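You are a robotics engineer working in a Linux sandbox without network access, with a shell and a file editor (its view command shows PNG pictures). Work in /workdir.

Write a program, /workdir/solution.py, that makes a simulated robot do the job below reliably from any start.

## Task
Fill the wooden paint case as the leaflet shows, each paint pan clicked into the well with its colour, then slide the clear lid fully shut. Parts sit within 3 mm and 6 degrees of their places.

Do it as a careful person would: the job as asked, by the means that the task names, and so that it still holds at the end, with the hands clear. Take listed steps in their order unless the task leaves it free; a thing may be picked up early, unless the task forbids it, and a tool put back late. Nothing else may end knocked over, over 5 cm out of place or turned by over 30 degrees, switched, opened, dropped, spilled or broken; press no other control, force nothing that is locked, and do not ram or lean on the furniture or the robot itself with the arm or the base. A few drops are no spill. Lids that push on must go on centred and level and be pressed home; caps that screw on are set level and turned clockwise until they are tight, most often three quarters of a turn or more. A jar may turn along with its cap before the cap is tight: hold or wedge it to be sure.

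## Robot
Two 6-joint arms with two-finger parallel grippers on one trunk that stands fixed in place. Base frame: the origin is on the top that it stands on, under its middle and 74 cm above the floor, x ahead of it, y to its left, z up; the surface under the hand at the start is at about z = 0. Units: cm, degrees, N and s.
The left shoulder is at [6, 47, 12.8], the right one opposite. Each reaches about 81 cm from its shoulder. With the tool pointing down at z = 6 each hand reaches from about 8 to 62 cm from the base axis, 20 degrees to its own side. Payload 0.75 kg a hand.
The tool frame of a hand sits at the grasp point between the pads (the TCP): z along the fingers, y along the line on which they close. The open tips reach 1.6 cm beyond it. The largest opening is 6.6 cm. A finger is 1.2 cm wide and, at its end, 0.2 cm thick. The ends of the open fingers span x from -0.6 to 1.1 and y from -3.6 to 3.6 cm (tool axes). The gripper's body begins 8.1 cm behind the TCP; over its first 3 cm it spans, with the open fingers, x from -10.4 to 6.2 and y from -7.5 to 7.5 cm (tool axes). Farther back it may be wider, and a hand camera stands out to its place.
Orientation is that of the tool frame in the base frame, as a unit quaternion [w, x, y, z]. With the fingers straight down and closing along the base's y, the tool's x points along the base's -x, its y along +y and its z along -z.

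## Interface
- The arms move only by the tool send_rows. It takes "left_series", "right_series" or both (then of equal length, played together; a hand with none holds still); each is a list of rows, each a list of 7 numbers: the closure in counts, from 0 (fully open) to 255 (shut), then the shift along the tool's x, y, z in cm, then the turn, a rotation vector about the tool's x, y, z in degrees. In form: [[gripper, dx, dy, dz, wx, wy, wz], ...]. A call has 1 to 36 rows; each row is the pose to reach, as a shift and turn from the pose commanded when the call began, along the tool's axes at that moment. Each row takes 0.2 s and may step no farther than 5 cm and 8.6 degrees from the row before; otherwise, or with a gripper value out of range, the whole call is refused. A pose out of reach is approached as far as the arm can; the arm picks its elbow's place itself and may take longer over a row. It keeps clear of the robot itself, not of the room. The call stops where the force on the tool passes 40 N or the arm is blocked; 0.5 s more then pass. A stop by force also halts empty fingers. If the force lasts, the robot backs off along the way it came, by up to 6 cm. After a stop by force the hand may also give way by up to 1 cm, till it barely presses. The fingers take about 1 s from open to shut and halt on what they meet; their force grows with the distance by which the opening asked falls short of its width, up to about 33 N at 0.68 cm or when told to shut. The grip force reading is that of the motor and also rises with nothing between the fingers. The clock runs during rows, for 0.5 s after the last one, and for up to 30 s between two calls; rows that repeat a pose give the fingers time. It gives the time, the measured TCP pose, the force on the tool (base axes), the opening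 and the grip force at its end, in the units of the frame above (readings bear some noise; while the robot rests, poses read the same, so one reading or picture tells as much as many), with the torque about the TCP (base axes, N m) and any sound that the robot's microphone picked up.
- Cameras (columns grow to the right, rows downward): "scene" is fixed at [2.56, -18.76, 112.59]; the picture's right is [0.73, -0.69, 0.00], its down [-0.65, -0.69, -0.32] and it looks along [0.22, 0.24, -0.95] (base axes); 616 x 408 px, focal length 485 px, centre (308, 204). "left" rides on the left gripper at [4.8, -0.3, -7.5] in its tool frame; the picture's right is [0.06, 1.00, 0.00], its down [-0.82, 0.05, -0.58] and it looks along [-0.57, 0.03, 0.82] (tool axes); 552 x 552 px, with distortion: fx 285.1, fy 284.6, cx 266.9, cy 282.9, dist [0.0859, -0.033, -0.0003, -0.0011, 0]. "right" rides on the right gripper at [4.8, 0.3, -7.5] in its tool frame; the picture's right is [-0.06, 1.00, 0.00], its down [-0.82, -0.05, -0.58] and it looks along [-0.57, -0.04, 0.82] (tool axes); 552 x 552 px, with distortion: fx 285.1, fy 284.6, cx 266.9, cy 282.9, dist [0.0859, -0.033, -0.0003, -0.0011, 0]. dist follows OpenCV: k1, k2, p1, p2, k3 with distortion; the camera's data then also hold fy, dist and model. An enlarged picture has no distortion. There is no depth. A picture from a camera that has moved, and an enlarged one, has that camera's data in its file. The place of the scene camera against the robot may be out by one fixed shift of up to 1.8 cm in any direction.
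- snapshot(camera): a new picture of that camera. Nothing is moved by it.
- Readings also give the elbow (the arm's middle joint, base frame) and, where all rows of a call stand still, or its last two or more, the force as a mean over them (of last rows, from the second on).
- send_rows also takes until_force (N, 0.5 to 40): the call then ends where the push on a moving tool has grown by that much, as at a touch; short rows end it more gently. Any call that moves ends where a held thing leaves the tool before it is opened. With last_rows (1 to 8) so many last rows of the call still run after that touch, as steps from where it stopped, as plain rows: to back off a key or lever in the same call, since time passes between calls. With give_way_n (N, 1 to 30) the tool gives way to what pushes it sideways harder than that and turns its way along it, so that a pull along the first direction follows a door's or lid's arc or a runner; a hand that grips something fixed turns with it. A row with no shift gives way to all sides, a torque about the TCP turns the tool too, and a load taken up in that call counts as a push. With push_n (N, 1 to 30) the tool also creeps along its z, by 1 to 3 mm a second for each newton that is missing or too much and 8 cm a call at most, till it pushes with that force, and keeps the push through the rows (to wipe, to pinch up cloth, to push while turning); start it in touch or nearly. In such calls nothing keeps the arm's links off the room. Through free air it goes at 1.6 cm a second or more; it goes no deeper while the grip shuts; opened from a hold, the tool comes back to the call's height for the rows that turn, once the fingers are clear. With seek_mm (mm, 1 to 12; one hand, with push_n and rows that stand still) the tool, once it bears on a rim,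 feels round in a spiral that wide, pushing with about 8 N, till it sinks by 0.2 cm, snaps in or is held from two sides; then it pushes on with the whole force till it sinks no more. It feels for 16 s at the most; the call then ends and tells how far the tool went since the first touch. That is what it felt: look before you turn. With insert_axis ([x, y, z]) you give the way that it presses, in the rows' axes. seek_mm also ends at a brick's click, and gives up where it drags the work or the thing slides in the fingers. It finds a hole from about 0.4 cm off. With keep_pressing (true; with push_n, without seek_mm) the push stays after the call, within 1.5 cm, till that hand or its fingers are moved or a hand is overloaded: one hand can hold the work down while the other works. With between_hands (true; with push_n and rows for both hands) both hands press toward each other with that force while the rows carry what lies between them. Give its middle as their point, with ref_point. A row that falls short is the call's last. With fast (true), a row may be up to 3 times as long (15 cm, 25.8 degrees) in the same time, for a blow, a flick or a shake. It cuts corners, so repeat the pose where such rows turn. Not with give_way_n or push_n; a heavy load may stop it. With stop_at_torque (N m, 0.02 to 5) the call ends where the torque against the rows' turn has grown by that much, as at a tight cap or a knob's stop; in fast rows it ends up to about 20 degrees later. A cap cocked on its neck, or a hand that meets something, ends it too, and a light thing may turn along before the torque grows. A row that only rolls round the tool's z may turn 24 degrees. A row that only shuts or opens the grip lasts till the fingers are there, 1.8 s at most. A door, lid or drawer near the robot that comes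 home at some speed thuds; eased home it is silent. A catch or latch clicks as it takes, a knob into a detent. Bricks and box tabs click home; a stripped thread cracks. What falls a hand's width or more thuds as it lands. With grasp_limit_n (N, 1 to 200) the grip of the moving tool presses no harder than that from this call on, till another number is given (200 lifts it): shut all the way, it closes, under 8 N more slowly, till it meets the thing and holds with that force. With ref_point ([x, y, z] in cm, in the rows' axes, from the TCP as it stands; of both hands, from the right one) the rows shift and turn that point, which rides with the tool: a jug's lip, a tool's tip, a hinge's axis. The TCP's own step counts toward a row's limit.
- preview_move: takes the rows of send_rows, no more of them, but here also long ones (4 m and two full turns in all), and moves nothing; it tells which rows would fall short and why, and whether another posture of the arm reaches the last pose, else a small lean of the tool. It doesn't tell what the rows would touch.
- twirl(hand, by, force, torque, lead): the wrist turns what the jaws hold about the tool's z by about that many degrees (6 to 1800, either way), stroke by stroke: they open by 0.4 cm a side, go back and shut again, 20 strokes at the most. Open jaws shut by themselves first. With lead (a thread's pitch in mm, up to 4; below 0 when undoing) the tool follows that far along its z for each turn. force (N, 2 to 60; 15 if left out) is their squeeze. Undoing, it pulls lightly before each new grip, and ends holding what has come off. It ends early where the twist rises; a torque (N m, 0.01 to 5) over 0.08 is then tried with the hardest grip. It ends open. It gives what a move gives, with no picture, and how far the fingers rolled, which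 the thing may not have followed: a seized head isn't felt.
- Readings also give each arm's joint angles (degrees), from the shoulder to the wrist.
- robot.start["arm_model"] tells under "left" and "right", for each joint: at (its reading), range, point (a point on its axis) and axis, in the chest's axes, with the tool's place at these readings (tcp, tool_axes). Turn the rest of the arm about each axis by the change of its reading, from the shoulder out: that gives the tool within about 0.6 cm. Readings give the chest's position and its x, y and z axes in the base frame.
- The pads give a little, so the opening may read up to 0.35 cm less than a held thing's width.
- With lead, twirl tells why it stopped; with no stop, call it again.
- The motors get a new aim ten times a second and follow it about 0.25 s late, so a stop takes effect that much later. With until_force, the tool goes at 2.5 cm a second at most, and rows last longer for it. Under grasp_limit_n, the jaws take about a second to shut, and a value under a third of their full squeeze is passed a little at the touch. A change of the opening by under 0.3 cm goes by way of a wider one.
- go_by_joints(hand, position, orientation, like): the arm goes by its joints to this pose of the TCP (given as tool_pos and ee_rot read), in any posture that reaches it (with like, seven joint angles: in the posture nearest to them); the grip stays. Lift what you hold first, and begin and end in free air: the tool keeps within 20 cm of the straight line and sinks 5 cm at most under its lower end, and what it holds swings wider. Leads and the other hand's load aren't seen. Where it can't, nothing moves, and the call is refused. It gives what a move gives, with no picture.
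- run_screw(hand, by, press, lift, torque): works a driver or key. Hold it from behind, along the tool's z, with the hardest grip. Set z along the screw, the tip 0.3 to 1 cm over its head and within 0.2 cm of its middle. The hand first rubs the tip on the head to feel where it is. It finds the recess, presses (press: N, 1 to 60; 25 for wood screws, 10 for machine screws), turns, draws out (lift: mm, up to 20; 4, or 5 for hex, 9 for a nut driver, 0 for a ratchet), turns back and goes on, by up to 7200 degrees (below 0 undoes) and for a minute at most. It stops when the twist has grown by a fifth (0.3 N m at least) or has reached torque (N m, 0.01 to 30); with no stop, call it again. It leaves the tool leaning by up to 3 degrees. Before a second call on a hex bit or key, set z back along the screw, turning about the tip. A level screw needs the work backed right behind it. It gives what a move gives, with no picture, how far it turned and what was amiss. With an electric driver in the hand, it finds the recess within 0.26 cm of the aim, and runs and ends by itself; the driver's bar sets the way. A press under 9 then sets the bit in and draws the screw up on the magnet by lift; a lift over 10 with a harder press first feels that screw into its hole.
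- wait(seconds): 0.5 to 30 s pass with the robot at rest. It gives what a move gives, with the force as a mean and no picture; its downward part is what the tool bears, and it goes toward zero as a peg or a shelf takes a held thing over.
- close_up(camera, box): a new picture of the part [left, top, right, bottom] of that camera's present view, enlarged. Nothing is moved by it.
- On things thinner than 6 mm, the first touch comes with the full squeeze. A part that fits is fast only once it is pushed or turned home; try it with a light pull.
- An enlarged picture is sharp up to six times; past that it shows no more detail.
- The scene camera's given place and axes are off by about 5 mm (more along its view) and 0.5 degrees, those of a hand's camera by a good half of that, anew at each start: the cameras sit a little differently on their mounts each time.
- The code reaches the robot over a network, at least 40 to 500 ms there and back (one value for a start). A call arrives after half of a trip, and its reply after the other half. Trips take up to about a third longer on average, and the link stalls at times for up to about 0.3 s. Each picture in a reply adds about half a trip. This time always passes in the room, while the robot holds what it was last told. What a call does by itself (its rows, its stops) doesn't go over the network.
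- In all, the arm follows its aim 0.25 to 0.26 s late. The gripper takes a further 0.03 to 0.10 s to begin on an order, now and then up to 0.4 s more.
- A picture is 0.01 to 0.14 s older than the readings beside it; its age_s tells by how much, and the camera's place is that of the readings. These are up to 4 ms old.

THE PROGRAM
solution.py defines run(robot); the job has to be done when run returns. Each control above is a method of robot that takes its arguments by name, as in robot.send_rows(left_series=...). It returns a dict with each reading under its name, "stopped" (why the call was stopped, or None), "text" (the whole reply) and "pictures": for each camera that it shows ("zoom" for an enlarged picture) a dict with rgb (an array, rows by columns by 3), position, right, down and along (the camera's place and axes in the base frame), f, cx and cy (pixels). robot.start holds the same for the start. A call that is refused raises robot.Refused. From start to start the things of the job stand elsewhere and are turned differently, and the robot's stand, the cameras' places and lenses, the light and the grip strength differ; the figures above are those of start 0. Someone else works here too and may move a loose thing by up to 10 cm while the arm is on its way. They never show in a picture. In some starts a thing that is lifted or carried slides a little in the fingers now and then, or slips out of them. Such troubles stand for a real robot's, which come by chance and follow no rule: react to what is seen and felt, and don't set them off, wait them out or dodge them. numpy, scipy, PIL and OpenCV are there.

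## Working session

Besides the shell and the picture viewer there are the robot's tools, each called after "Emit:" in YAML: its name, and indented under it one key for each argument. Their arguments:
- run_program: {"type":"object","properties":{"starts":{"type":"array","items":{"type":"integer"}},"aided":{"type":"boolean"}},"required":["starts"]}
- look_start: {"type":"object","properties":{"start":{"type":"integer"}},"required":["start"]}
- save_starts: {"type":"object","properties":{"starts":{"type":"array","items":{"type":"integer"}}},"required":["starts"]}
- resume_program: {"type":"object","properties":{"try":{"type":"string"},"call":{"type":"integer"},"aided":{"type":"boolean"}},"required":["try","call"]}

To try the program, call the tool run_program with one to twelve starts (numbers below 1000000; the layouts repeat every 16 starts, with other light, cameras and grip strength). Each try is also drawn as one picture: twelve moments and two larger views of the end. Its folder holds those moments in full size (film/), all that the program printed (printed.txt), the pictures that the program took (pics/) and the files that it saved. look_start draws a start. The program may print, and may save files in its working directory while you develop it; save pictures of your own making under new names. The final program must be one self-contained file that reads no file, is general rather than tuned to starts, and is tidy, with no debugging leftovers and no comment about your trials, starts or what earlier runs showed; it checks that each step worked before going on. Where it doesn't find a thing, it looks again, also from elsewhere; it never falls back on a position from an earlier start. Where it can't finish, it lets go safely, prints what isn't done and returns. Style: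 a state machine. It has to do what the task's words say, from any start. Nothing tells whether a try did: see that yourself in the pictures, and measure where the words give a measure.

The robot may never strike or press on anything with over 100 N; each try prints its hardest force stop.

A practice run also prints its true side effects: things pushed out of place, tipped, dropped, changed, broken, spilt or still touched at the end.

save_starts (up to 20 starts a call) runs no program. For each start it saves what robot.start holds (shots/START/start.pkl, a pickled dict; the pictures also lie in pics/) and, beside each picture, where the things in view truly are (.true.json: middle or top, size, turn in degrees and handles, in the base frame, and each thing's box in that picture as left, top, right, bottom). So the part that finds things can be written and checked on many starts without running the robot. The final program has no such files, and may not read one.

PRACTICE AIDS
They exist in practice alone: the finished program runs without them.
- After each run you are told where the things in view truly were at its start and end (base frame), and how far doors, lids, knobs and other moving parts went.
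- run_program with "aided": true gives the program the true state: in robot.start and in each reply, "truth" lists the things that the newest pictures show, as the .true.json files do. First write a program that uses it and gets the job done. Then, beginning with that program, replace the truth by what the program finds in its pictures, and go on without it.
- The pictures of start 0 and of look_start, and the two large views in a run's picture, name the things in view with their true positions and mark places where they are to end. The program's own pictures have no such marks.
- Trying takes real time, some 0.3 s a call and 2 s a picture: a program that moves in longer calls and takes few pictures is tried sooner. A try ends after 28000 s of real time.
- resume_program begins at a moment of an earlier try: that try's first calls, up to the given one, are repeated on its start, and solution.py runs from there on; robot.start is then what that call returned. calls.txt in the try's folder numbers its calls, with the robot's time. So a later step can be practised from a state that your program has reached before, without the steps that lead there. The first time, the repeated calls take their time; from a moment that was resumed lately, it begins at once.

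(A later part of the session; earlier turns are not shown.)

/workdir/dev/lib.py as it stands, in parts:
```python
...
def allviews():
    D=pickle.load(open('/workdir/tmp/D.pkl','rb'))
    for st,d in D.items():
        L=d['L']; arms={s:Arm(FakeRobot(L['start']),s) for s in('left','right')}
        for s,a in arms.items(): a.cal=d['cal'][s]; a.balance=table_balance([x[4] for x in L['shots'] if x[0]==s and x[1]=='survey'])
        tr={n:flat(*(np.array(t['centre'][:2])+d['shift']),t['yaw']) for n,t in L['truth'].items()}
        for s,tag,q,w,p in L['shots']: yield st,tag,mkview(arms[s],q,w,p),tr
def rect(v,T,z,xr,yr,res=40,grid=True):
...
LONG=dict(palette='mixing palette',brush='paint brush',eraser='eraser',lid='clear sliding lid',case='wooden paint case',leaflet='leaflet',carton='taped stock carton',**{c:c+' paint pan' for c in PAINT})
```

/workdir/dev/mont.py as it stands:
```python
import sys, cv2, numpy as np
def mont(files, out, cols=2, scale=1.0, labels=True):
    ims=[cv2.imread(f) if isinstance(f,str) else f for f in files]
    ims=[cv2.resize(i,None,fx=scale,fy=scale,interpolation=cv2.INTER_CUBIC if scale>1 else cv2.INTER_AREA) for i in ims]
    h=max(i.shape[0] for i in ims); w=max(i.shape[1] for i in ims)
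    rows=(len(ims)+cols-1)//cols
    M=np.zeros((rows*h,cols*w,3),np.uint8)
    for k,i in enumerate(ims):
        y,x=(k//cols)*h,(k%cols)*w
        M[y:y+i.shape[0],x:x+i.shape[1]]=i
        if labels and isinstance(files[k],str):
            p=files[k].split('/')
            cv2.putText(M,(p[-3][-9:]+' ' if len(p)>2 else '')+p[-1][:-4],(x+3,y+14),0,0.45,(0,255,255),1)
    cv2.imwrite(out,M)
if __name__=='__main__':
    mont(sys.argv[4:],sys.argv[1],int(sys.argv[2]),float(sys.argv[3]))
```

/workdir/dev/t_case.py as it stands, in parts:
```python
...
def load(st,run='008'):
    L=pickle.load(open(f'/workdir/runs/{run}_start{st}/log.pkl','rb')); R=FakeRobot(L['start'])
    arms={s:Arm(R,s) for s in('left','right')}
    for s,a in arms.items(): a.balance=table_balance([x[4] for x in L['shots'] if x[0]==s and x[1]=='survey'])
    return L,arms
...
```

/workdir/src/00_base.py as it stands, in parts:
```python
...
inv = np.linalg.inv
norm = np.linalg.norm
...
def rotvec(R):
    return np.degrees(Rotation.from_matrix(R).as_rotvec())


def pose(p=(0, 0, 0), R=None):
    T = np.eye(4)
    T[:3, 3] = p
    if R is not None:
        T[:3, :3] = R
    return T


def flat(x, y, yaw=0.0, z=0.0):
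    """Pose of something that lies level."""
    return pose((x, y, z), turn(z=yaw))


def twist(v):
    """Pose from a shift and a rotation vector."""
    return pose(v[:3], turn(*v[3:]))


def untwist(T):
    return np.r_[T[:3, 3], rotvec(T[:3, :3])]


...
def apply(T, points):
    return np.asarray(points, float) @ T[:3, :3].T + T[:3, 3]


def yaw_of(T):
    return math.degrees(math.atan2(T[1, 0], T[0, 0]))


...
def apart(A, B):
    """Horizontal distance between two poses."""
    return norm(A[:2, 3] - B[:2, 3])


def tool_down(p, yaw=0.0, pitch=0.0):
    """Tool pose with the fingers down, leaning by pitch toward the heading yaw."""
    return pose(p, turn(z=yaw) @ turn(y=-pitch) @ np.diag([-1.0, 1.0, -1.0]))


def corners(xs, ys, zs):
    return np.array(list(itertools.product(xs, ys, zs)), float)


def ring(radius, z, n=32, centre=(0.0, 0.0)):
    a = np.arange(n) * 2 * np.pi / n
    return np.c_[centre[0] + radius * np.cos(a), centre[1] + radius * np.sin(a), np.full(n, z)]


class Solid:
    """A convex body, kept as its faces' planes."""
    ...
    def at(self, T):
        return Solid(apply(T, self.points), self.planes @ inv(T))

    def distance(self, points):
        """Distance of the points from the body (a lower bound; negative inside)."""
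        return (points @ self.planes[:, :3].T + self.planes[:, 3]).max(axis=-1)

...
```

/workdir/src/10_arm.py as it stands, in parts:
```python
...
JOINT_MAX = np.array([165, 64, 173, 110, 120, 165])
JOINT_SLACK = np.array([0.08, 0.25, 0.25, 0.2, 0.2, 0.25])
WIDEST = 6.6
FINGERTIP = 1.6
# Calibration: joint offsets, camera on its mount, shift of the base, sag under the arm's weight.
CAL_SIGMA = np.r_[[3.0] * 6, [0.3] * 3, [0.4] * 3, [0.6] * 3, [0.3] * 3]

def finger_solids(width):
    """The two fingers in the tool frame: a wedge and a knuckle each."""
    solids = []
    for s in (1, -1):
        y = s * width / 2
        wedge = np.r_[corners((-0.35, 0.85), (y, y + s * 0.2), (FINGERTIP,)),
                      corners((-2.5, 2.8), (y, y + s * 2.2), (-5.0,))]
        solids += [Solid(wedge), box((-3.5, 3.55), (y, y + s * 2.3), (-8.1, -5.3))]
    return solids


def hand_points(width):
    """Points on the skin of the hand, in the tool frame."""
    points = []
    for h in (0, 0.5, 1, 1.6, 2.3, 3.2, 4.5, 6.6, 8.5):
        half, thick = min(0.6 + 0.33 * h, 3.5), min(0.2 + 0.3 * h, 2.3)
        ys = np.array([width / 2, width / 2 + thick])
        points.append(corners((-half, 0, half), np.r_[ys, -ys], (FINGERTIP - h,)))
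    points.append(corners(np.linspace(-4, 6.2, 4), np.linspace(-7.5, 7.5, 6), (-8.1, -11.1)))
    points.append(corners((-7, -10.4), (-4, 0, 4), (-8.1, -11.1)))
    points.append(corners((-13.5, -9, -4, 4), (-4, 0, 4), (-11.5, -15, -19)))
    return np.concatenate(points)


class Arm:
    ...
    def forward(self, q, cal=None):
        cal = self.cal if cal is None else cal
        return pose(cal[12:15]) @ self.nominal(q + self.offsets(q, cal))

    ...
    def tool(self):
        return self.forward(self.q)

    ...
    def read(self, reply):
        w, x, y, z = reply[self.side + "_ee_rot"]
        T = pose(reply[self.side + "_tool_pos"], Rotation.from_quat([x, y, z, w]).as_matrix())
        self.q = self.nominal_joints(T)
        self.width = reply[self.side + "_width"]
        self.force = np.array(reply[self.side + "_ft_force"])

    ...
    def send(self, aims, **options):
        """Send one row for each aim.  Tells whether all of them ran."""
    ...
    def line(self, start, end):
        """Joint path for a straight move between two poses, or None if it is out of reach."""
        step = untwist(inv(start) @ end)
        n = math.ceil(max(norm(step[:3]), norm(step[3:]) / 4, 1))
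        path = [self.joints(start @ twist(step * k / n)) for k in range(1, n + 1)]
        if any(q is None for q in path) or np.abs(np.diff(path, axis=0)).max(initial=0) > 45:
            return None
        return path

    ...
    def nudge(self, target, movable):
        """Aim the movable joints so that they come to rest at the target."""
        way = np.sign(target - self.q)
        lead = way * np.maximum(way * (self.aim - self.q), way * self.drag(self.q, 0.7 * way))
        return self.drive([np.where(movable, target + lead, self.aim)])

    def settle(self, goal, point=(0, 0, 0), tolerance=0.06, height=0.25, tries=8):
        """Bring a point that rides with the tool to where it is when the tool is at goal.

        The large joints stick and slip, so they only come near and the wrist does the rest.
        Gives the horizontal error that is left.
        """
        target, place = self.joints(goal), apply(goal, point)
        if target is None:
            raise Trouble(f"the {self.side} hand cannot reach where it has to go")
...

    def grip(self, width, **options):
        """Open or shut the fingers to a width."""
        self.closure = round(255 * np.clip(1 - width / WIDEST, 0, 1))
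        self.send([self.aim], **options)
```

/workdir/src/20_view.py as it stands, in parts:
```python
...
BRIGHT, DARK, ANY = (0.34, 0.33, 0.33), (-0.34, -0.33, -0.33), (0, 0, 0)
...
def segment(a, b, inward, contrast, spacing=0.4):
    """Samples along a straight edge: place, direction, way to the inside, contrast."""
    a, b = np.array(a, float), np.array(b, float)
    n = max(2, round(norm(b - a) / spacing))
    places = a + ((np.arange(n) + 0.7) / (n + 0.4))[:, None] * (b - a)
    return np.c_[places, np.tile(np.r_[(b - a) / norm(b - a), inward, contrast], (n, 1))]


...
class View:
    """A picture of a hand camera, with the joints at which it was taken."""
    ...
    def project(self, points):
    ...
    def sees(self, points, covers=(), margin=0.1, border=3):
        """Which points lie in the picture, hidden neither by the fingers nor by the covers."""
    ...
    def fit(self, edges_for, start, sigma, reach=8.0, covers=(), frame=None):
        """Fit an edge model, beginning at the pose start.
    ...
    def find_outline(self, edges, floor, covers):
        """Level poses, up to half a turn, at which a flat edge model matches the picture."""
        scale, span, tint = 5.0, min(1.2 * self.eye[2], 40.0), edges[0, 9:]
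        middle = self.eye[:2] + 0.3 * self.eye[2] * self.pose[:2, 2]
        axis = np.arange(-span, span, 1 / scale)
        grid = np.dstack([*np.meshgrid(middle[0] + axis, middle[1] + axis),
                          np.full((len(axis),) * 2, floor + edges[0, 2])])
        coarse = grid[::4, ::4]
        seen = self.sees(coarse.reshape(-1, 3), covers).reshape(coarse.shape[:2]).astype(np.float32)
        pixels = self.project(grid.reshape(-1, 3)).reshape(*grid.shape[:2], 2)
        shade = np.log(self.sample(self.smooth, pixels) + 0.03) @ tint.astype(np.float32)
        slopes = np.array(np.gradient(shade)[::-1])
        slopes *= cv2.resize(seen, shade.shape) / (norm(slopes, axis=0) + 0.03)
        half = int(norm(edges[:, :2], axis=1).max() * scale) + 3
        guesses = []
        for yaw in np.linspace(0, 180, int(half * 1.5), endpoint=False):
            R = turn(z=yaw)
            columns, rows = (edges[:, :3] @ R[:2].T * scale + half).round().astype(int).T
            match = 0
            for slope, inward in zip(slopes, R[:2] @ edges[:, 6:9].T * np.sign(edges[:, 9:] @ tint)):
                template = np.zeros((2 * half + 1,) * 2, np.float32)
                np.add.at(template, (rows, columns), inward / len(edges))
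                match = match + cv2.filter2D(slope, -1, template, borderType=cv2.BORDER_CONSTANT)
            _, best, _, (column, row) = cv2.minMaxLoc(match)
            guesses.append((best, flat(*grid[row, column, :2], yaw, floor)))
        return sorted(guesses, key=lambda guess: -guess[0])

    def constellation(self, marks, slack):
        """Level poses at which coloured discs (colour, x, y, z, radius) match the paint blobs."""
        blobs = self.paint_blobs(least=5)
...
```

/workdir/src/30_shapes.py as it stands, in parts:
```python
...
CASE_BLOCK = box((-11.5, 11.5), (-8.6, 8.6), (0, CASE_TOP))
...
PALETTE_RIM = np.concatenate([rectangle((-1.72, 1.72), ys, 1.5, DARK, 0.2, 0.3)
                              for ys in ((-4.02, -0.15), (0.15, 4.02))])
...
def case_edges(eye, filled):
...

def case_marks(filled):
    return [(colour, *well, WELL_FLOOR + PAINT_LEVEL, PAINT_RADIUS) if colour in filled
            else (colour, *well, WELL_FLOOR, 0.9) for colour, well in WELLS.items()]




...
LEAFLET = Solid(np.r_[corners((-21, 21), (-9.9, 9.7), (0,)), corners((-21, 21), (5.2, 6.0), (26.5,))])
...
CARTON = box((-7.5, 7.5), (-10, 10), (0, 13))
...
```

```bash
cd /workdir && python3 - <<'EOF'
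s=open('src/20_view.py').read()
s=s.replace("coarse = grid[::4, ::4]","coarse = grid[2::4, 2::4]")
s=s.replace("slopes *= cv2.resize(seen, shade.shape) / (norm(slopes, axis=0) + 0.03)","slopes *= cv2.resize(cv2.erode(seen, None), shade.shape) / (norm(slopes, axis=0) + 0.03)")
s=s.replace('''            guesses.append((best, flat(*grid[row, column, :2], yaw, floor)))
        return sorted(guesses, key=lambda guess: -guess[0])
''','''            guesses.append((best, flat(*grid[row, column, :2], yaw, floor)))
        guesses.sort(key=lambda guess: -guess[0])
        return [(match, T) for k, (match, T) in enumerate(guesses)
                if all(apart(T, better) > 2 for _, better in guesses[:k])]
''')
open('src/20_view.py','w').write(s)
EOF
cat > dev/t_pal.py <<'EOF'
exec(open('/workdir/dev/lib.py').read())
ims=[]
for n,E in (('palette',PALETTE_RIM),):
  last=None; fp=[]; t0=time.time(); k=0
  for st,tag,v,tr in allviews():
    if last is not None and norm(last-v.q)<.1: continue
    cov=[LEAFLET.at(tr['leaflet']),CASE_BLOCK.at(tr[LONG['case']]),CARTON.at(tr[LONG['carton']]@flat(0,0,90))]
    last=v.q; T=tr[LONG[n]]; vis=v.sees(apply(T,E[:,:3]),cov).mean()
    g=v.find_outline(E,0,cov); k+=1
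    for m,G in g[:3]:
        if apart(G,T)>1 and m>.3:
            f=v.fit(palette_edges,G,LEVEL,6,cov); fp.append((m,f.score,rect(v,G,1.5,(-6,6),(-6,6),15,False)))
  fp.sort(key=lambda x:-x[0]); print([(round(float(a),2),round(float(b),2)) for a,b,_ in fp[:30]],len(fp))
  mont([x[2] for x in fp[:30]],'/workdir/tmp/a.png',10,1)
EOF
python3 dev/t_pal.py
```

```text
[(0.57, 0.37), (0.57, 0.32), (0.56, 0.38), (0.56, 0.4), (0.55, 0.37), (0.55, 0.42), (0.53, 0.36), (0.53, 0.32), (0.51, 0.33), (0.51, 0.35), (0.5, 0.58), (0.5, 0.1), (0.5, 0.09), (0.49, 0.33), (0.48, 0.33), (0.47, 0.23), (0.45, 0.2), (0.44, 0.2), (0.44, 0.21), (0.44, 0.12), (0.44, 0.11), (0.44, 0.26), (0.44, 0.19), (0.44, 0.31), (0.43, 0.22), (0.43, 0.21), (0.43, 0.13), (0.43, 0.49), (0.43, 0.18), (0.43, 0.15)] 204
```

View /workdir/tmp/a.png

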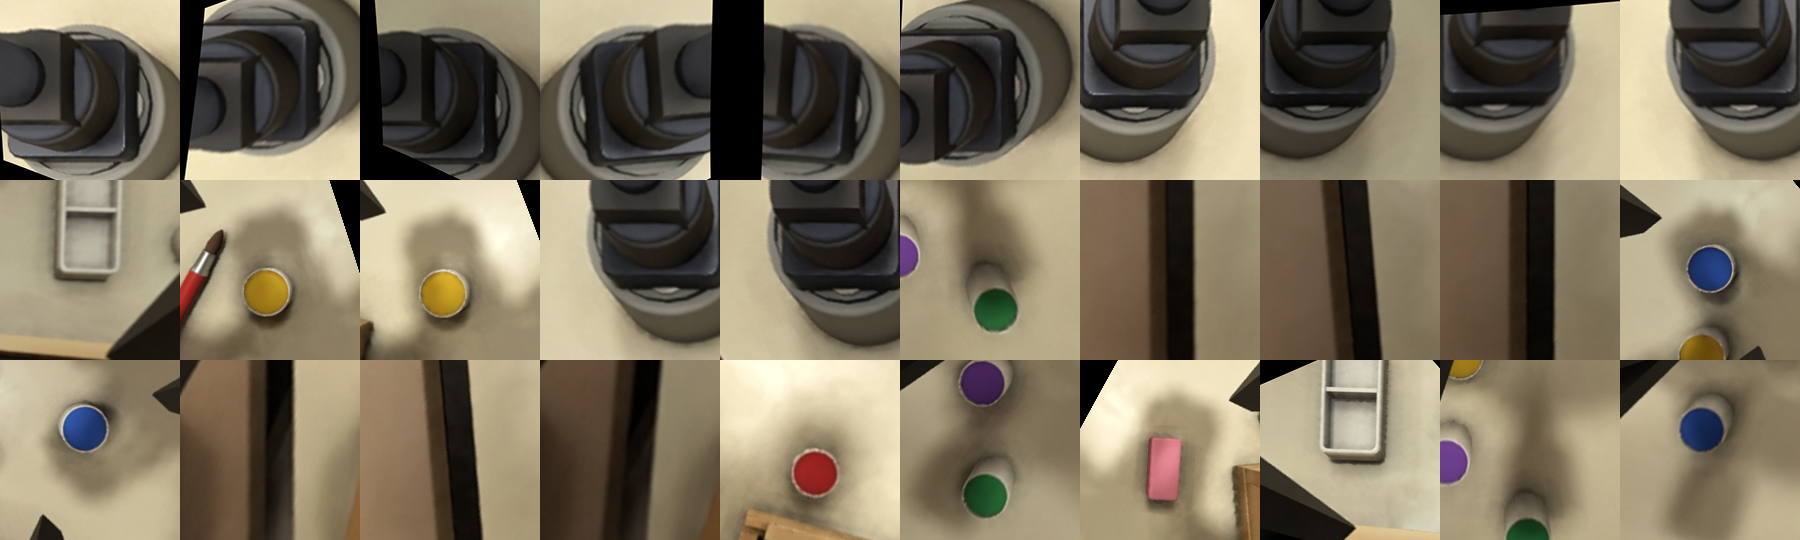

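```bash
cd /workdir && cat > dev/t_pole.py <<'EOF'
exec(open('/workdir/dev/lib.py').read())
ims=[];last=None
D=pickle.load(open('/workdir/tmp/D.pkl','rb'))
for st,tag,v,tr in allviews():
    if last is not None and norm(last-v.q)<.1: continue
    last=v.q
    if v.sees(np.array([[0,0,1.],[0,0,8],[0,0,16]])).sum()<3: continue
    im=(np.clip(v.rgb,0,1)**.6*255).astype(np.uint8)[:,:,::-1].copy(); im=cv2.resize(im,None,fx=2,fy=2,interpolation=cv2.INTER_CUBIC)
    for r,z,c in ((4.6,0,(0,255,0)),(4.6,4,(0,255,0)),(3.5,8,(0,255,255)),(3.5,12,(0,255,255)),(2,16,(0,0,255)),(2,22,(0,0,255)),(2,28,(0,0,255))):
        u=(v.project(ring(r,z))+.5)*2; cv2.polylines(im,[u.astype(np.int32)],True,c,1)
    c=v.project(np.array([[0,0,10.]]))[0]*2; ims.append(cv2.getRectSubPix(im,(400,400),(float(c[0]),float(c[1])))); cv2.putText(ims[-1],f'{st} {v.eye.round()} {D[st]["shift"].round(1)}',(3,14),0,.45,(0,0,255),1)
print(len(ims)); mont(ims[:12],'/workdir/tmp/a.png',4,1)
EOF
python3 dev/t_pole.py
```

```text
0Traceback (most recent call last):
  File "/workdir/dev/t_pole.py", line 12, in <module>
    print(len(ims)); mont(ims[:12],'/workdir/tmp/a.png',4,1)
                     ~~~~^^^^^^^^^^^^^^^^^^^^^^^^^^^^^^^^^^^
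  File "/workdir/dev/mont.py", line 5, in mont
    h=max(i.shape[0] for i in ims); w=max(i.shape[1] for i in ims)
ValueError: max() iterable argument is empty
```

View /workdir/tmp/a.png

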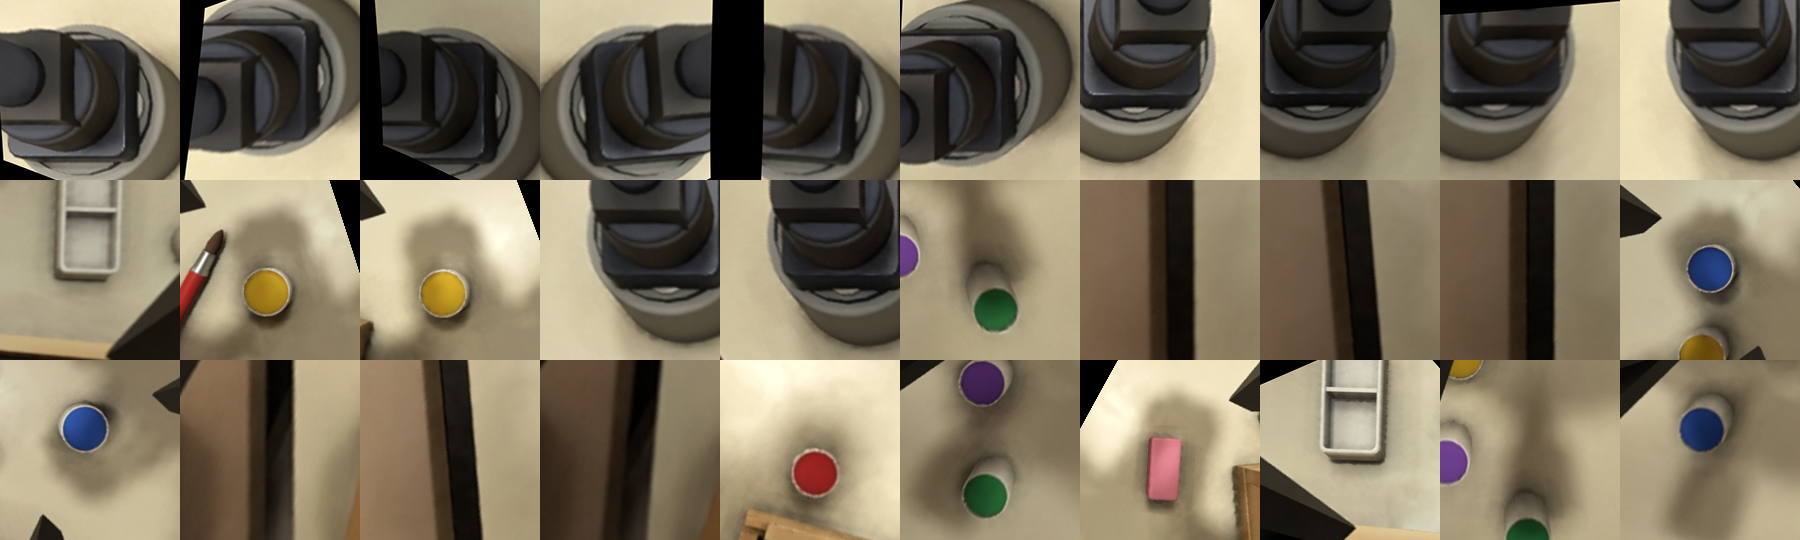

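```bash
cd /workdir && sed -i 's/.sum()<3: continue/.sum()<2: continue/' dev/t_pole.py && python3 dev/t_pole.py
```

```text
9
```

View /workdir/tmp/a.png

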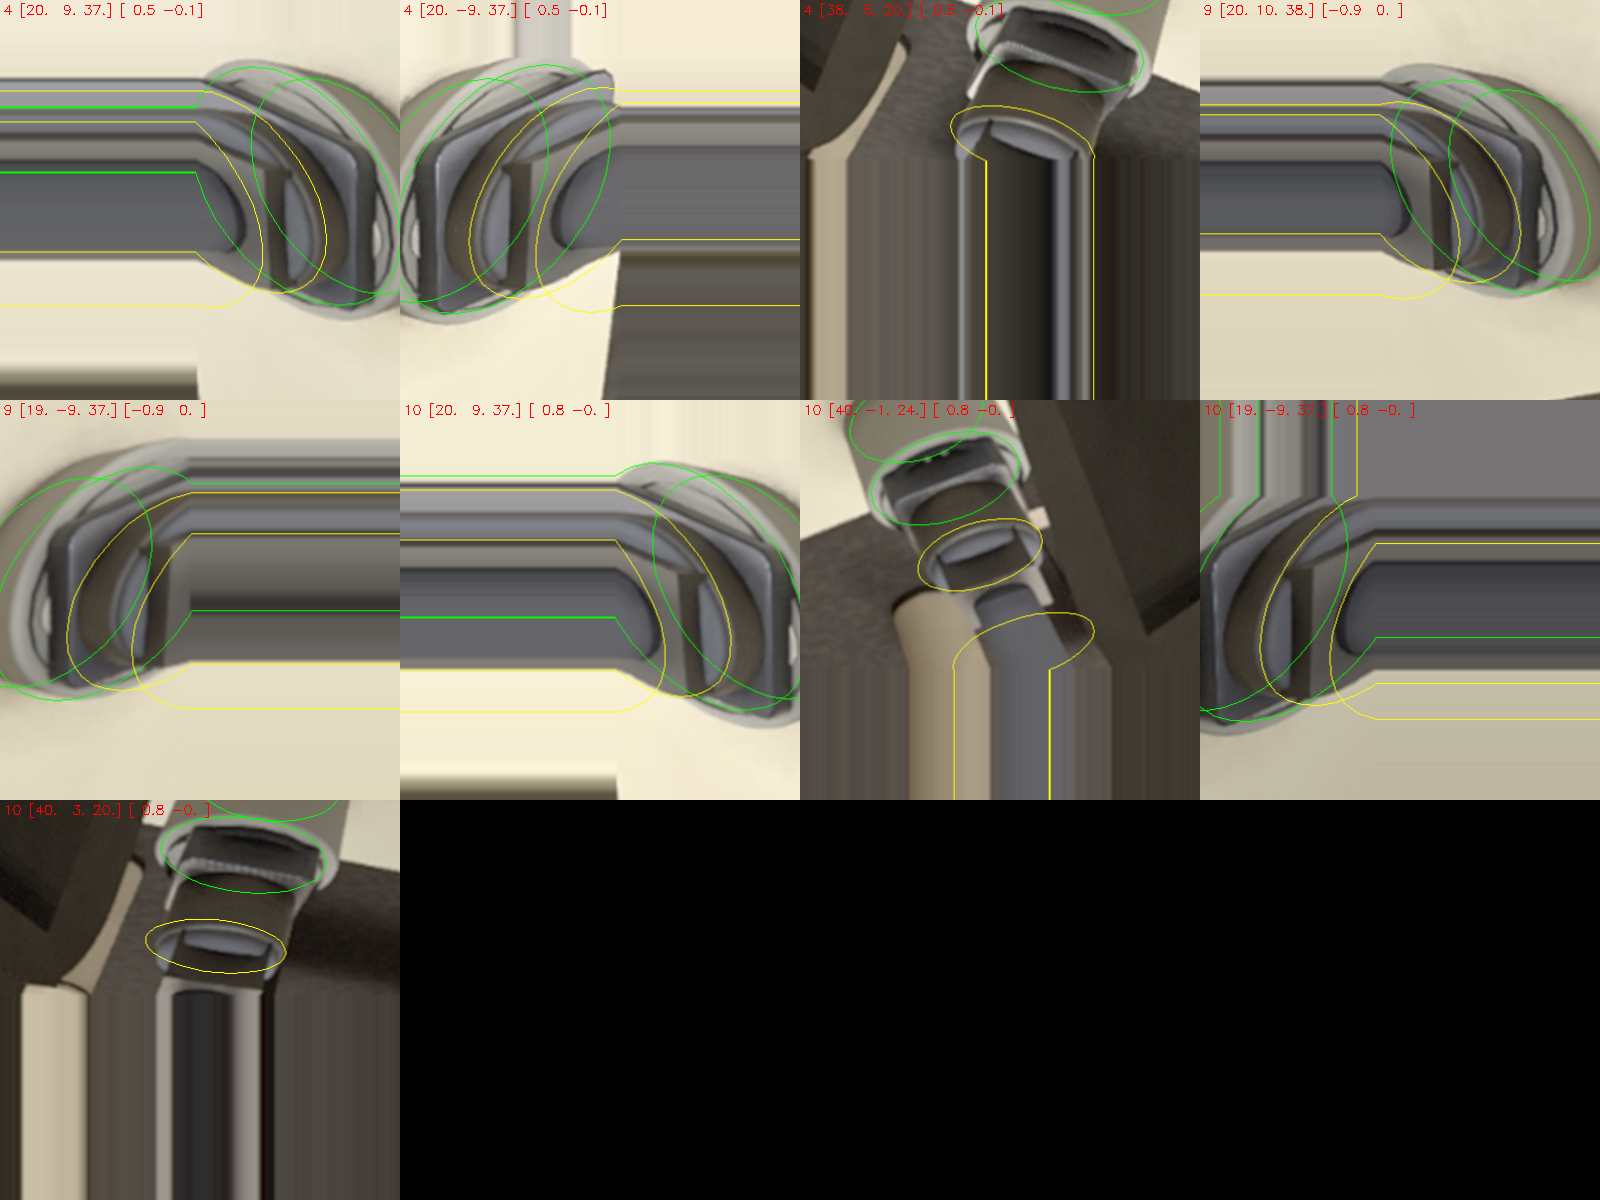

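```bash
cd /workdir && cat > dev/t_fing.py <<'EOF'
exec(open('/workdir/dev/lib.py').read())
seen=set(); ims=[]
for st,tag,v,tr in allviews():
    k=(st,v.arm.side)
    if k in seen: continue
    seen.add(k)
    for s in (1,-1):
        F=v.tool@pose((0,s*v.width/2,0),np.array([[1,0,0],[0,0,-1],[0,1,0.]]))
        im=rect(v,F,0,(-2.5,2.5),(-3,2.3),60); im=np.clip((im/255.)**.5*255,0,255).astype(np.uint8); ims.append(im)
mont(ims,'/workdir/tmp/a.png',6,1)
EOF
python3 dev/t_fing.py
```

```text
(no output)
```

View /workdir/tmp/a.png

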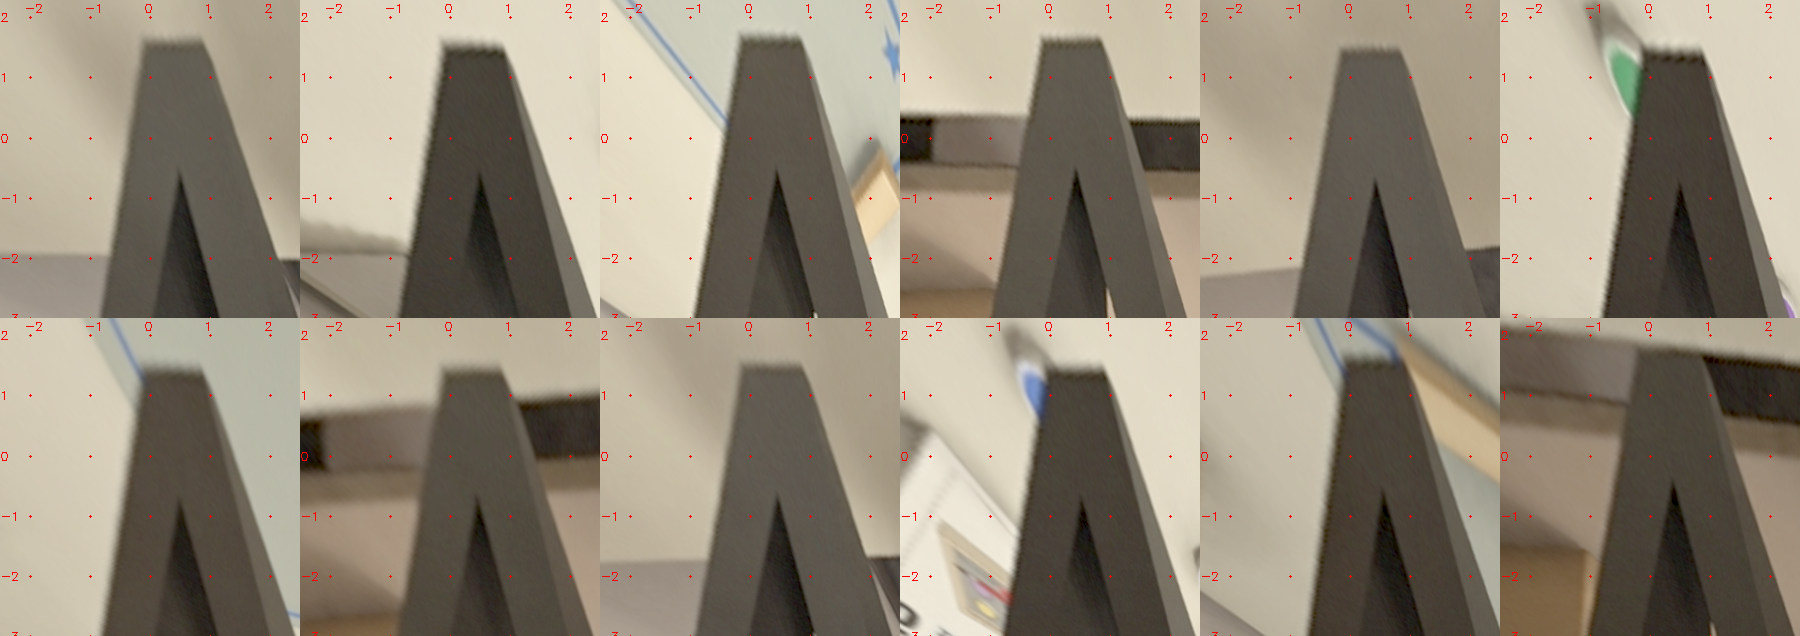

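```bash
cd /workdir && python3 - <<'EOF'
s=open('src/00_base.py').read()
s=s.replace('''    def distance(self, points):''','''    def grown(self, margin):
        return Solid(self.points, self.planes - (0, 0, 0, margin))

    def distance(self, points):''')
s+='''

def post(radius, bottom, top):
    return Solid(np.r_[ring(radius, bottom, 12), ring(radius, top, 12)])
'''
s=s.replace('''def twist(v):''','''def blend(A, B, share):
    return A @ twist(untwist(inv(A) @ B) * share)


def twist(v):''')
open('src/00_base.py','w').write(s)

s=open('src/10_arm.py').read()
s=s.replace("corners((-0.35, 0.85), (y, y + s * 0.2), (FINGERTIP,))","corners((-0.15, 0.9), (y, y + s * 0.2), (FINGERTIP,))").replace("corners((-2.5, 2.8), (y, y + s * 2.2), (-5.0,))","corners((-1.3, 2.9), (y, y + s * 2.2), (-5.0,))")
s=s.replace('''        half, thick = min(0.6 + 0.33 * h, 3.5), min(0.2 + 0.3 * h, 2.3)
        ys = np.array([width / 2, width / 2 + thick])
        points.append(corners((-half, 0, half), np.r_[ys, -ys], (FINGERTIP - h,)))''','''        ys = np.array([width / 2, width / 2 + min(0.2 + 0.3 * h, 2.3)])
        points.append(corners((-0.6 - 0.2 * h, 0.2, 0.9 + 0.33 * h), np.r_[ys, -ys], (FINGERTIP - h,)))''')
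s=s.replace("CAL_SIGMA = np.r_[[3.0] * 6, [0.3] * 3, [0.4] * 3, [0.6] * 3, [0.3] * 3]","CAL_SIGMA = np.r_[[0.8] * 3, [3.0] * 3, [0.3] * 3, [0.3] * 3, 0.6, 0.3, 0.3, [0.3] * 3]")
i=s.index('    def settle(self'); j=s.index('    def grip(self')
s=s[:i]+'''    def settle(self, goal, point=(0, 0, 0), tolerance=(0.1, 0.1, 0.15, 1.5, 1.5, 1.5), tries=8):
        """Bring a point that rides with the tool to where it is when the tool is at goal.

        tolerance holds the shifts and turns allowed, in base axes.  The large joints stick and
        slip, so the wrist does as much as it can.  Tells whether the tolerance was met.
        """
        place = apply(goal, point)

        def miss(q):
            T = self.forward(q)
            return np.r_[apply(T, point) - place, rotvec(T[:3, :3] @ goal[:3, :3].T)] / tolerance

        for _ in range(tries):
            error = miss(self.q)
            if np.abs(error).max() < 1:
                return True
            slopes = np.array([(miss(self.q + d) - error) / 0.1 for d in 0.1 * np.eye(6)]).T
            for joints in ([4], [3], [5], [3, 4], [3, 4, 5], [1, 3, 4, 5], [0, 1, 3, 4, 5], list(range(6))):
                change = np.zeros(6)
                change[joints] = np.linalg.lstsq(slopes[:, joints], -error, rcond=1e-3)[0]
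                if np.abs(error + slopes @ change).max() < 0.7:
                    break
            if not self.nudge(self.q + change, np.abs(change) > 0.02):
                return False
        return np.abs(miss(self.q)).max() < 1

'''+s[j:]
s=s.replace('''        self.send([self.aim], **options)
''','''        self.send([self.aim], **options)

    def look(self):
        picture = self.robot.snapshot(camera=self.side)["pictures"][self.side]
        return View(self, picture)
''')
s=s.replace("JOINT_SLACK = np.array([0.08, 0.25, 0.25, 0.2, 0.2, 0.25])\n","")
s=s.replace('''        path = [self.joints(start @ twist(step * k / n)) for k in range(1, n + 1)]''','''        path = [self.joints(start @ twist(step * k / n)) for k in range(1, n + 1)]''')
open('src/10_arm.py','w').write(s)

s=open('src/30_shapes.py').read()
s=s.replace('''def case_marks''','''def finger_edges(eye):
    lines = (((-0.12, 1.55), (0.85, 1.55), (0, -1)), ((-0.12, 1.55), (-0.65, -2.0), (1, 0)),
             ((0.87, 1.55), (1.35, 0.1), (-1, 0)))
    return np.concatenate([segment((a[0], y, a[1]), (b[0], y, b[1]), (inward[0], 0, inward[1]), DARK, 0.1)
                           for a, b, inward in lines for y in (-WIDEST / 2, WIDEST / 2)])


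def case_marks''')
s+='''MAST = [post(5.3, 0, 5), post(3.6, 5, 10), post(2.0, 10, 110)]
'''
open('src/30_shapes.py','w').write(s)
EOF
cat >> src/40_find.py <<'EOF'


def spot_case(view, filled, expected=None, loose=False, covers=()):
    """The fit of the case, looked for where it is expected and then by its coloured discs."""
    sigma = [1.5, 1.5, 2, 4, 4, 5] if loose else [0.6, 0.6, 0.15, 0.35, 0.35, 3]

    def fit_from(guess):
        fit = view.fit(lambda eye: case_edges(eye, filled), guess, sigma, 14 if loose else 9, covers)
        return fit if fit.score > 0.62 and fit.count > 90 else None

    found = None if expected is None else fit_from(expected)
    for _, guess in [] if found else view.constellation(case_marks(filled), 0.25 if loose else 0.08)[:3]:
        found = found or fit_from(guess)
    return found


# ---------------------------------------------------------------------------------------------
# Calibration
# ---------------------------------------------------------------------------------------------

# A camera's measured pose against the case, or against its own fingers if q is None.
Sighting = namedtuple("Sighting", "arm q camera weight")


def sighting(view, fit, q, floor):
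    spread = inv(fit.weight + 1e-3 * np.eye(6)) + np.diag(np.square(floor))
    return Sighting(view.arm, q, inv(fit.pose) @ view.pose, np.linalg.cholesky(inv(spread)).T)


def finger_sighting(view):
    view.hand = []
    fit = view.fit(finger_edges, view.tool, [0.4, 0.4, 0.4, 0.3, 0.3, 0.3], 18)
    view.place()
    return [sighting(view, fit, None, [0.07] * 3 + [1.0] * 3)] if fit.score > 0.6 else []


def calibrate(arms, sightings, case):
    """Fit the arms' calibrations and the pose of the case to the sightings.  Gives that pose."""
    def errors(x):
        back, cals = inv(flat(*x[:3])), x[3:].reshape(len(arms), -1)
        rows = list(cals / CAL_SIGMA)
        for arm, q, camera, weight in sightings:
            cal = cals[arms.index(arm)]
            model = arm.mount @ twist(cal[6:12]) if q is None else back @ arm.camera(q, cal)
            rows.append(weight @ untwist(model @ inv(camera)))
        return np.concatenate(rows)

    start = np.concatenate([(*case[:2, 3], yaw_of(case)), *(arm.cal for arm in arms)])
    x = least_squares(errors, least_squares(errors, start, method="lm").x, loss="cauchy", f_scale=3).x
    for arm, cal in zip(arms, x[3:].reshape(len(arms), -1)):
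        arm.cal = cal
    return flat(*x[:3])
EOF
cat > dev/t_cal3.py <<'EOF'
exec(open('/workdir/dev/lib.py').read())
V={}
for st,tag,v,tr in allviews():
    if tag in('survey','case'): V.setdefault(st,[]).append((v,tag,tr))
for st,vs in V.items():
    arms=[vs[0][0].arm,vs[-1][0].arm]; ref=[a.cal.copy() for a in arms]; C=vs[0][2][LONG['case']]
    for a in arms: a.cal=np.zeros(18)
    for v,_,_ in vs: v.place()
    S=[];Fs=[]
    for k,(v,tag,_) in enumerate(vs):
        if k%16 in(4,7):
            f=finger_sighting(v); Fs+=f
            if f: print(st,v.arm.side,'finger',untwist(inv(v.arm.mount@twist(ref[k//16][6:12]))@f[0].camera), untwist(v.arm.mount@twist(ref[k//16][6:12])@inv(f[0].camera)),np.sqrt(np.diag(inv(f[0].weight.T@f[0].weight))))
        f=spot_case(v,(),None,True)
        if f: S.append((k%16,sighting(v,f,v.q,[.015]*3+[.08]*3)))
    for name,sel,fs in (('all',range(16),Fs),('few+f',(7,8,11,12),Fs),('few',(7,8,11,12),[])):
        for a in arms: a.cal=np.zeros(18)
        t0=time.time(); c=calibrate(arms,[s for k,s in S if k in sel]+fs,C); dt=time.time()-t0
        for a,r in zip(arms,ref):
            E=[]
            for p,yaw in (((30,5*a.sign,3),-a.sign*60),((15,25*a.sign,3),0),((45,25*a.sign,3),a.sign*70)):
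                q=a.joints(tool_down(p,yaw)); cam=inv(a.camera(q))@a.forward(q); cam0=inv(a.camera(q,r))@a.forward(q,r)
                E.append(untwist(inv(inv(C)@a.forward(q,r))@inv(c)@a.forward(q))[:3])
            print('  ',name,a.side,'mount',(cam-cam0)[:3,3],'tcp',*E,round(dt,1))
EOF
python3 dev/t_cal3.py
```

```text
4 left finger [ 0.    0.05 -0.18 -0.27 -0.03  0.12] [-0.02  0.    0.2   0.06  0.27 -0.12] [0.07 0.07 0.07 1.03 1.08 1.03]
4 left finger [-0.    0.04 -0.17 -0.32 -0.01  0.02] [-0.02  0.01  0.19  0.03  0.32 -0.02] [0.07 0.07 0.07 1.03 1.08 1.03]
4 right finger [ 0.01  0.03 -0.2  -0.27 -0.06  0.13] [-0.05 -0.01  0.2   0.01  0.27 -0.14] [0.07 0.07 0.07 1.03 1.08 1.02]
4 right finger [-0.03 -0.   -0.18 -0.33  0.18 -0.17] [-0.06  0.    0.17  0.03  0.33  0.25] [0.07 0.07 0.07 1.03 1.08 1.02]
   all left mount [-0.01 -0.08  0.13] tcp [-0.02 -0.    0.16] [-0.01  0.01  0.2 ] [0.05 0.02 0.16] 1.5
   all right mount [-0.   -0.08  0.13] tcp [-0.04  0.03  0.17] [0.06 0.11 0.16] [ 0.01 -0.03  0.17] 1.5
   few+f left mount [ 0.01 -0.08  0.16] tcp [-0.03  0.03  0.18] [-0.05  0.04  0.23] [ 0.08 -0.01  0.18] 0.4
   few+f right mount [ 0.01 -0.05  0.18] tcp [-0.09  0.05  0.17] [0.08 0.18 0.15] [ 0.03 -0.03  0.18] 0.4
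   few left mount [ 0.1  -0.05  0.08] tcp [-0.    0.12  0.1 ] [-0.12  0.12  0.17] [-0.   -0.04  0.1 ] 0.3
   few right mount [0.13 0.07 0.15] tcp [-0.13  0.16  0.07] [0.17 0.25 0.04] [ 0.13 -0.07  0.07] 0.3
9 left finger [ 0.01 -0.06 -0.06 -0.28  0.   -0.27] [-0.04 -0.01  0.04 -0.14  0.28  0.23] [0.07 0.07 0.07 1.03 1.08 1.02]
9 left finger [ 0.07 -0.09 -0.02 -0.22 -0.28 -0.06] [-0.06 -0.02 -0.01 -0.25  0.23 -0.11] [0.07 0.07 0.07 1.03 1.1  1.03]
9 right finger [-0.04 -0.03 -0.03 -0.14  0.2   0.14] [-0.02  0.01  0.02  0.23  0.15 -0.  ] [0.07 0.07 0.07 1.03 1.08 1.03]
9 right finger [-0.04 -0.06  0.01 -0.15  0.24  0.08] [-0.02  0.01 -0.02  0.23  0.17  0.07] [0.07 0.07 0.07 1.04 1.1  1.07]
   all left mount [-0.  0.  0.] tcp [0.06 0.07 0.  ] [-0.33  0.34  0.  ] [ 0.02 -0.36  0.  ] 1.3
   all right mount [-0.  0. -0.] tcp [-0.03  0.15 -0.  ] [ 0.41  0.33 -0.01] [ 0.02 -0.43 -0.  ] 1.3
   few+f left mount [-0.02  0.03  0.03] tcp [0.05 0.05 0.02] [-0.28  0.33  0.02] [ 0.05 -0.32  0.03] 0.5
   few+f right mount [-0.    0.02  0.01] tcp [-0.05  0.19 -0.01] [ 0.49  0.4  -0.03] [ 0.04 -0.49 -0.01] 0.5
   few left mount [-0.06  0.05 -0.03] tcp [ 0.07  0.01 -0.04] [-0.24  0.34 -0.04] [ 0.08 -0.28 -0.03] 0.5
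   few right mount [-0.12  0.04  0.03] tcp [-0.08  0.07 -0.01] [ 0.38  0.38 -0.02] [-0.05 -0.39 -0.01] 0.5
10 left finger [-0.03  0.01 -0.07 -0.16  0.27 -0.02] [-0.01 -0.02  0.08  0.22  0.14  0.18] [0.07 0.07 0.07 1.03 1.09 1.03]
10 left finger [-0.03  0.   -0.06 -0.21  0.28 -0.1 ] [-0.01 -0.01  0.07  0.18  0.2   0.24] [0.07 0.07 0.07 1.03 1.09 1.03]
10 right finger [-0.08  0.05 -0.17 -0.17  0.22  0.44] [-0.04  0.04  0.19  0.42  0.19 -0.23] [0.07 0.07 0.07 1.03 1.08 1.04]
10 right finger [-0.1   0.11 -0.24 -0.12  0.26  0.17] [-0.03  0.05  0.27  0.3   0.14  0.02] [0.07 0.07 0.08 1.03 1.1  1.04]
   all left mount [ 0.   -0.03  0.04] tcp [0.   0.03 0.05] [-0.11  0.07  0.05] [ 0.   -0.12  0.05] 1.2
   all right mount [ 0.01 -0.09  0.13] tcp [-0.03  0.03  0.16] [0.09 0.1  0.13] [-0.01 -0.08  0.16] 1.2
   few+f left mount [-0.01 -0.03  0.07] tcp [-0.03  0.    0.1 ] [-0.13  0.03  0.08] [ 0.01 -0.19  0.1 ] 0.5
   few+f right mount [ 0.06 -0.11  0.15] tcp [-0.09  0.05  0.23] [0.03 0.14 0.26] [-0.    0.07  0.24] 0.5
   few left mount [-0.07  0.01  0.11] tcp [-0.08 -0.05  0.11] [-0.11 -0.05  0.07] [ 0.06 -0.21  0.1 ] 0.4
   few right mount [ 0.28 -0.11 -0.14] tcp [ 0.12  0.27 -0.02] [0.3  0.01 0.01] [ 0.14 -0.25 -0.01] 0.4
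```

```bash
cd /workdir && cat > dev/t_f.py <<'EOF'
exec(open('/workdir/dev/lib.py').read())
V={}
for st,tag,v,tr in allviews():
    if tag in('survey','case'): V.setdefault((st,v.arm.side),[]).append((v,tr))
for key,vs in V.items():
    a=vs[0][0].arm; C=vs[0][1][LONG['case']]; f0=vs[0][0].focal.copy(); c0=vs[0][0].centre.copy(); ref=a.cal.copy(); out=[]
    print(key,f0,c0,vs[0][0].lens,vs[0][0].width)
    for fs,dc in ((1,(0,0)),(.99,(0,0)),(1.01,(0,0)),(1,(2,0)),(1,(-2,0)),(1,(0,2)),(1,(0,-2))):
        S=[]; a.cal=ref.copy()
        for v,_ in vs[4:]:
            v.focal=f0*fs; v.centre=c0+dc; v.place(); f=spot_case(v,(),C,True)
            if f: S.append(sighting(v,f,v.q,[.015]*3+[.08]*3))
        c=calibrate([a],S,C); chi=sum(np.sum((s.weight@untwist(inv(c)@a.camera(s.q)@inv(s.camera)))**2) for s in S)
        v=vs[4][0]; v.place(); fg=finger_sighting(v)[0]
        print('   ',fs,dc,len(S),round(chi,1),untwist(a.mount@twist(a.cal[6:12])@inv(fg.camera))[:3],a.cal[12:15])
EOF
python3 dev/t_f.py
```

```text
(4, 'left') [285.1 284.6] [266.4 282.4] [ 0.09 -0.03 -0.   -0.    0.  ] 6.57
    1 (0, 0) 12 169.0 [-0.02  0.01  0.16] [0.  0.  0.1]
    0.99 (0, 0) 12 166.5 [-0.08  0.01  0.06] [ 0.  -0.   0.2]
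    1.01 (0, 0) 12 249.7 [0.04 0.01 0.27] [ 0.   -0.   -0.02]
    1 (2, 0) 12 164.5 [-0.03  0.05  0.13] [ 0.   -0.    0.16]
    1 (-2, 0) 12 325.8 [-0.02 -0.03  0.2 ] [-0.    0.    0.04]
    1 (0, 2) 12 201.7 [-0.01  0.01  0.02] [0.   0.   0.04]
    1 (0, -2) 12 199.3 [-0.03  0.01  0.31] [-0.   -0.    0.18]
(4, 'right') [285.1 284.6] [266.4 282.4] [ 0.09 -0.03 -0.   -0.    0.  ] 6.61
    1 (0, 0) 11 44.0 [-0.05 -0.    0.17] [ 0.   -0.   -0.02]
    0.99 (0, 0) 11 55.1 [-0.11  0.   -0.01] [ 0.  -0.   0.1]
    1.01 (0, 0) 11 93.7 [ 0.01 -0.01  0.34] [-0.    0.   -0.16]
    1 (2, 0) 11 86.5 [-0.04  0.03  0.23] [0.   0.   0.06]
    1 (-2, 0) 11 139.6 [-0.05 -0.05  0.06] [ 0.    0.   -0.14]
    1 (0, 2) 11 72.7 [-0.04 -0.    0.03] [ 0.    0.   -0.16]
    1 (0, -2) 11 62.5 [-0.06 -0.    0.27] [-0.    0.    0.08]
(9, 'left') [285.1 284.6] [266.4 282.4] [ 0.09 -0.03 -0.   -0.    0.  ] 6.6
    1 (0, 0) 12 124.4 [-0.04 -0.01  0.09] [ 0.   0.  -0.1]
    0.99 (0, 0) 12 136.8 [-0.1  -0.   -0.06] [-0. -0. -0.]
    1.01 (0, 0) 12 193.8 [ 0.02 -0.01  0.22] [-0.   -0.   -0.24]
    1 (2, 0) 12 132.3 [-0.04  0.04  0.11] [-0.    0.   -0.13]
    1 (-2, 0) 12 302.2 [-0.05 -0.06  0.07] [-0.    0.   -0.11]
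    1 (0, 2) 12 161.5 [-0.04 -0.   -0.07] [ 0.   -0.   -0.15]
    1 (0, -2) 12 147.6 [-0.05 -0.01  0.26] [ 0.   -0.   -0.01]
(9, 'right') [285.1 284.6] [266.4 282.4] [ 0.09 -0.03 -0.   -0.    0.  ] 6.6
    1 (0, 0) 11 48.0 [-0.02  0.    0.03] [ 0.   -0.   -0.04]
    0.99 (0, 0) 11 67.2 [-0.08  0.01 -0.13] [-0.    0.    0.13]
    1.01 (0, 0) 11 96.0 [0.04 0.01 0.2 ] [-0.    0.   -0.17]
    1 (2, 0) 11 104.8 [-0.01  0.05  0.06] [0. 0. 0.]
    1 (-2, 0) 11 119.1 [-0.03 -0.03  0.  ] [-0.    0.   -0.09]
    1 (0, 2) 11 63.7 [-0.    0.   -0.07] [ 0.   -0.   -0.13]
    1 (0, -2) 11 59.7 [-0.03  0.01  0.13] [ 0.   -0.    0.06]
(10, 'left') [285.1 284.6] [266.4 282.4] [ 0.09 -0.03 -0.   -0.    0.  ] 6.6
    1 (0, 0) 12 120.3 [-0.02 -0.02  0.09] [0.   0.   0.05]
    0.99 (0, 0) 12 96.5 [-0.07 -0.02 -0.07] [-0.   -0.    0.18]
    1.01 (0, 0) 12 217.7 [ 0.06 -0.01  0.19] [ 0.  -0.  -0.1]
    1 (2, 0) 12 216.5 [-0.01  0.02 -0.  ] [ 0.   -0.    0.01]
    1 (-2, 0) 12 198.4 [-0.01 -0.06  0.12] [-0.    0.    0.05]
    1 (0, 2) 12 188.6 [-0.01 -0.02 -0.04] [ 0.   -0.   -0.02]
    1 (0, -2) 12 128.6 [-0.03 -0.02  0.22] [0.   0.   0.11]
(10, 'right') [285.1 284.6] [266.4 282.4] [ 0.09 -0.03 -0.   -0.    0.  ] 6.62
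    1 (0, 0) 12 78.1 [-0.05  0.04  0.23] [-0.    0.    0.02]
    0.99 (0, 0) 12 124.3 [-0.1   0.04  0.05] [-0.   -0.    0.06]
    1.01 (0, 0) 12 108.2 [0.02 0.03 0.4 ] [-0.   -0.   -0.07]
    1 (2, 0) 12 122.1 [-0.04  0.08  0.24] [-0.   -0.    0.04]
    1 (-2, 0) 12 193.4 [-0.05 -0.01  0.18] [0.   0.   0.02]
    1 (0, 2) 12 118.7 [-0.02  0.04  0.18] [-0.    0.    0.01]
    1 (0, -2) 12 92.2 [-0.07  0.04  0.25] [0.   0.   0.03]
```

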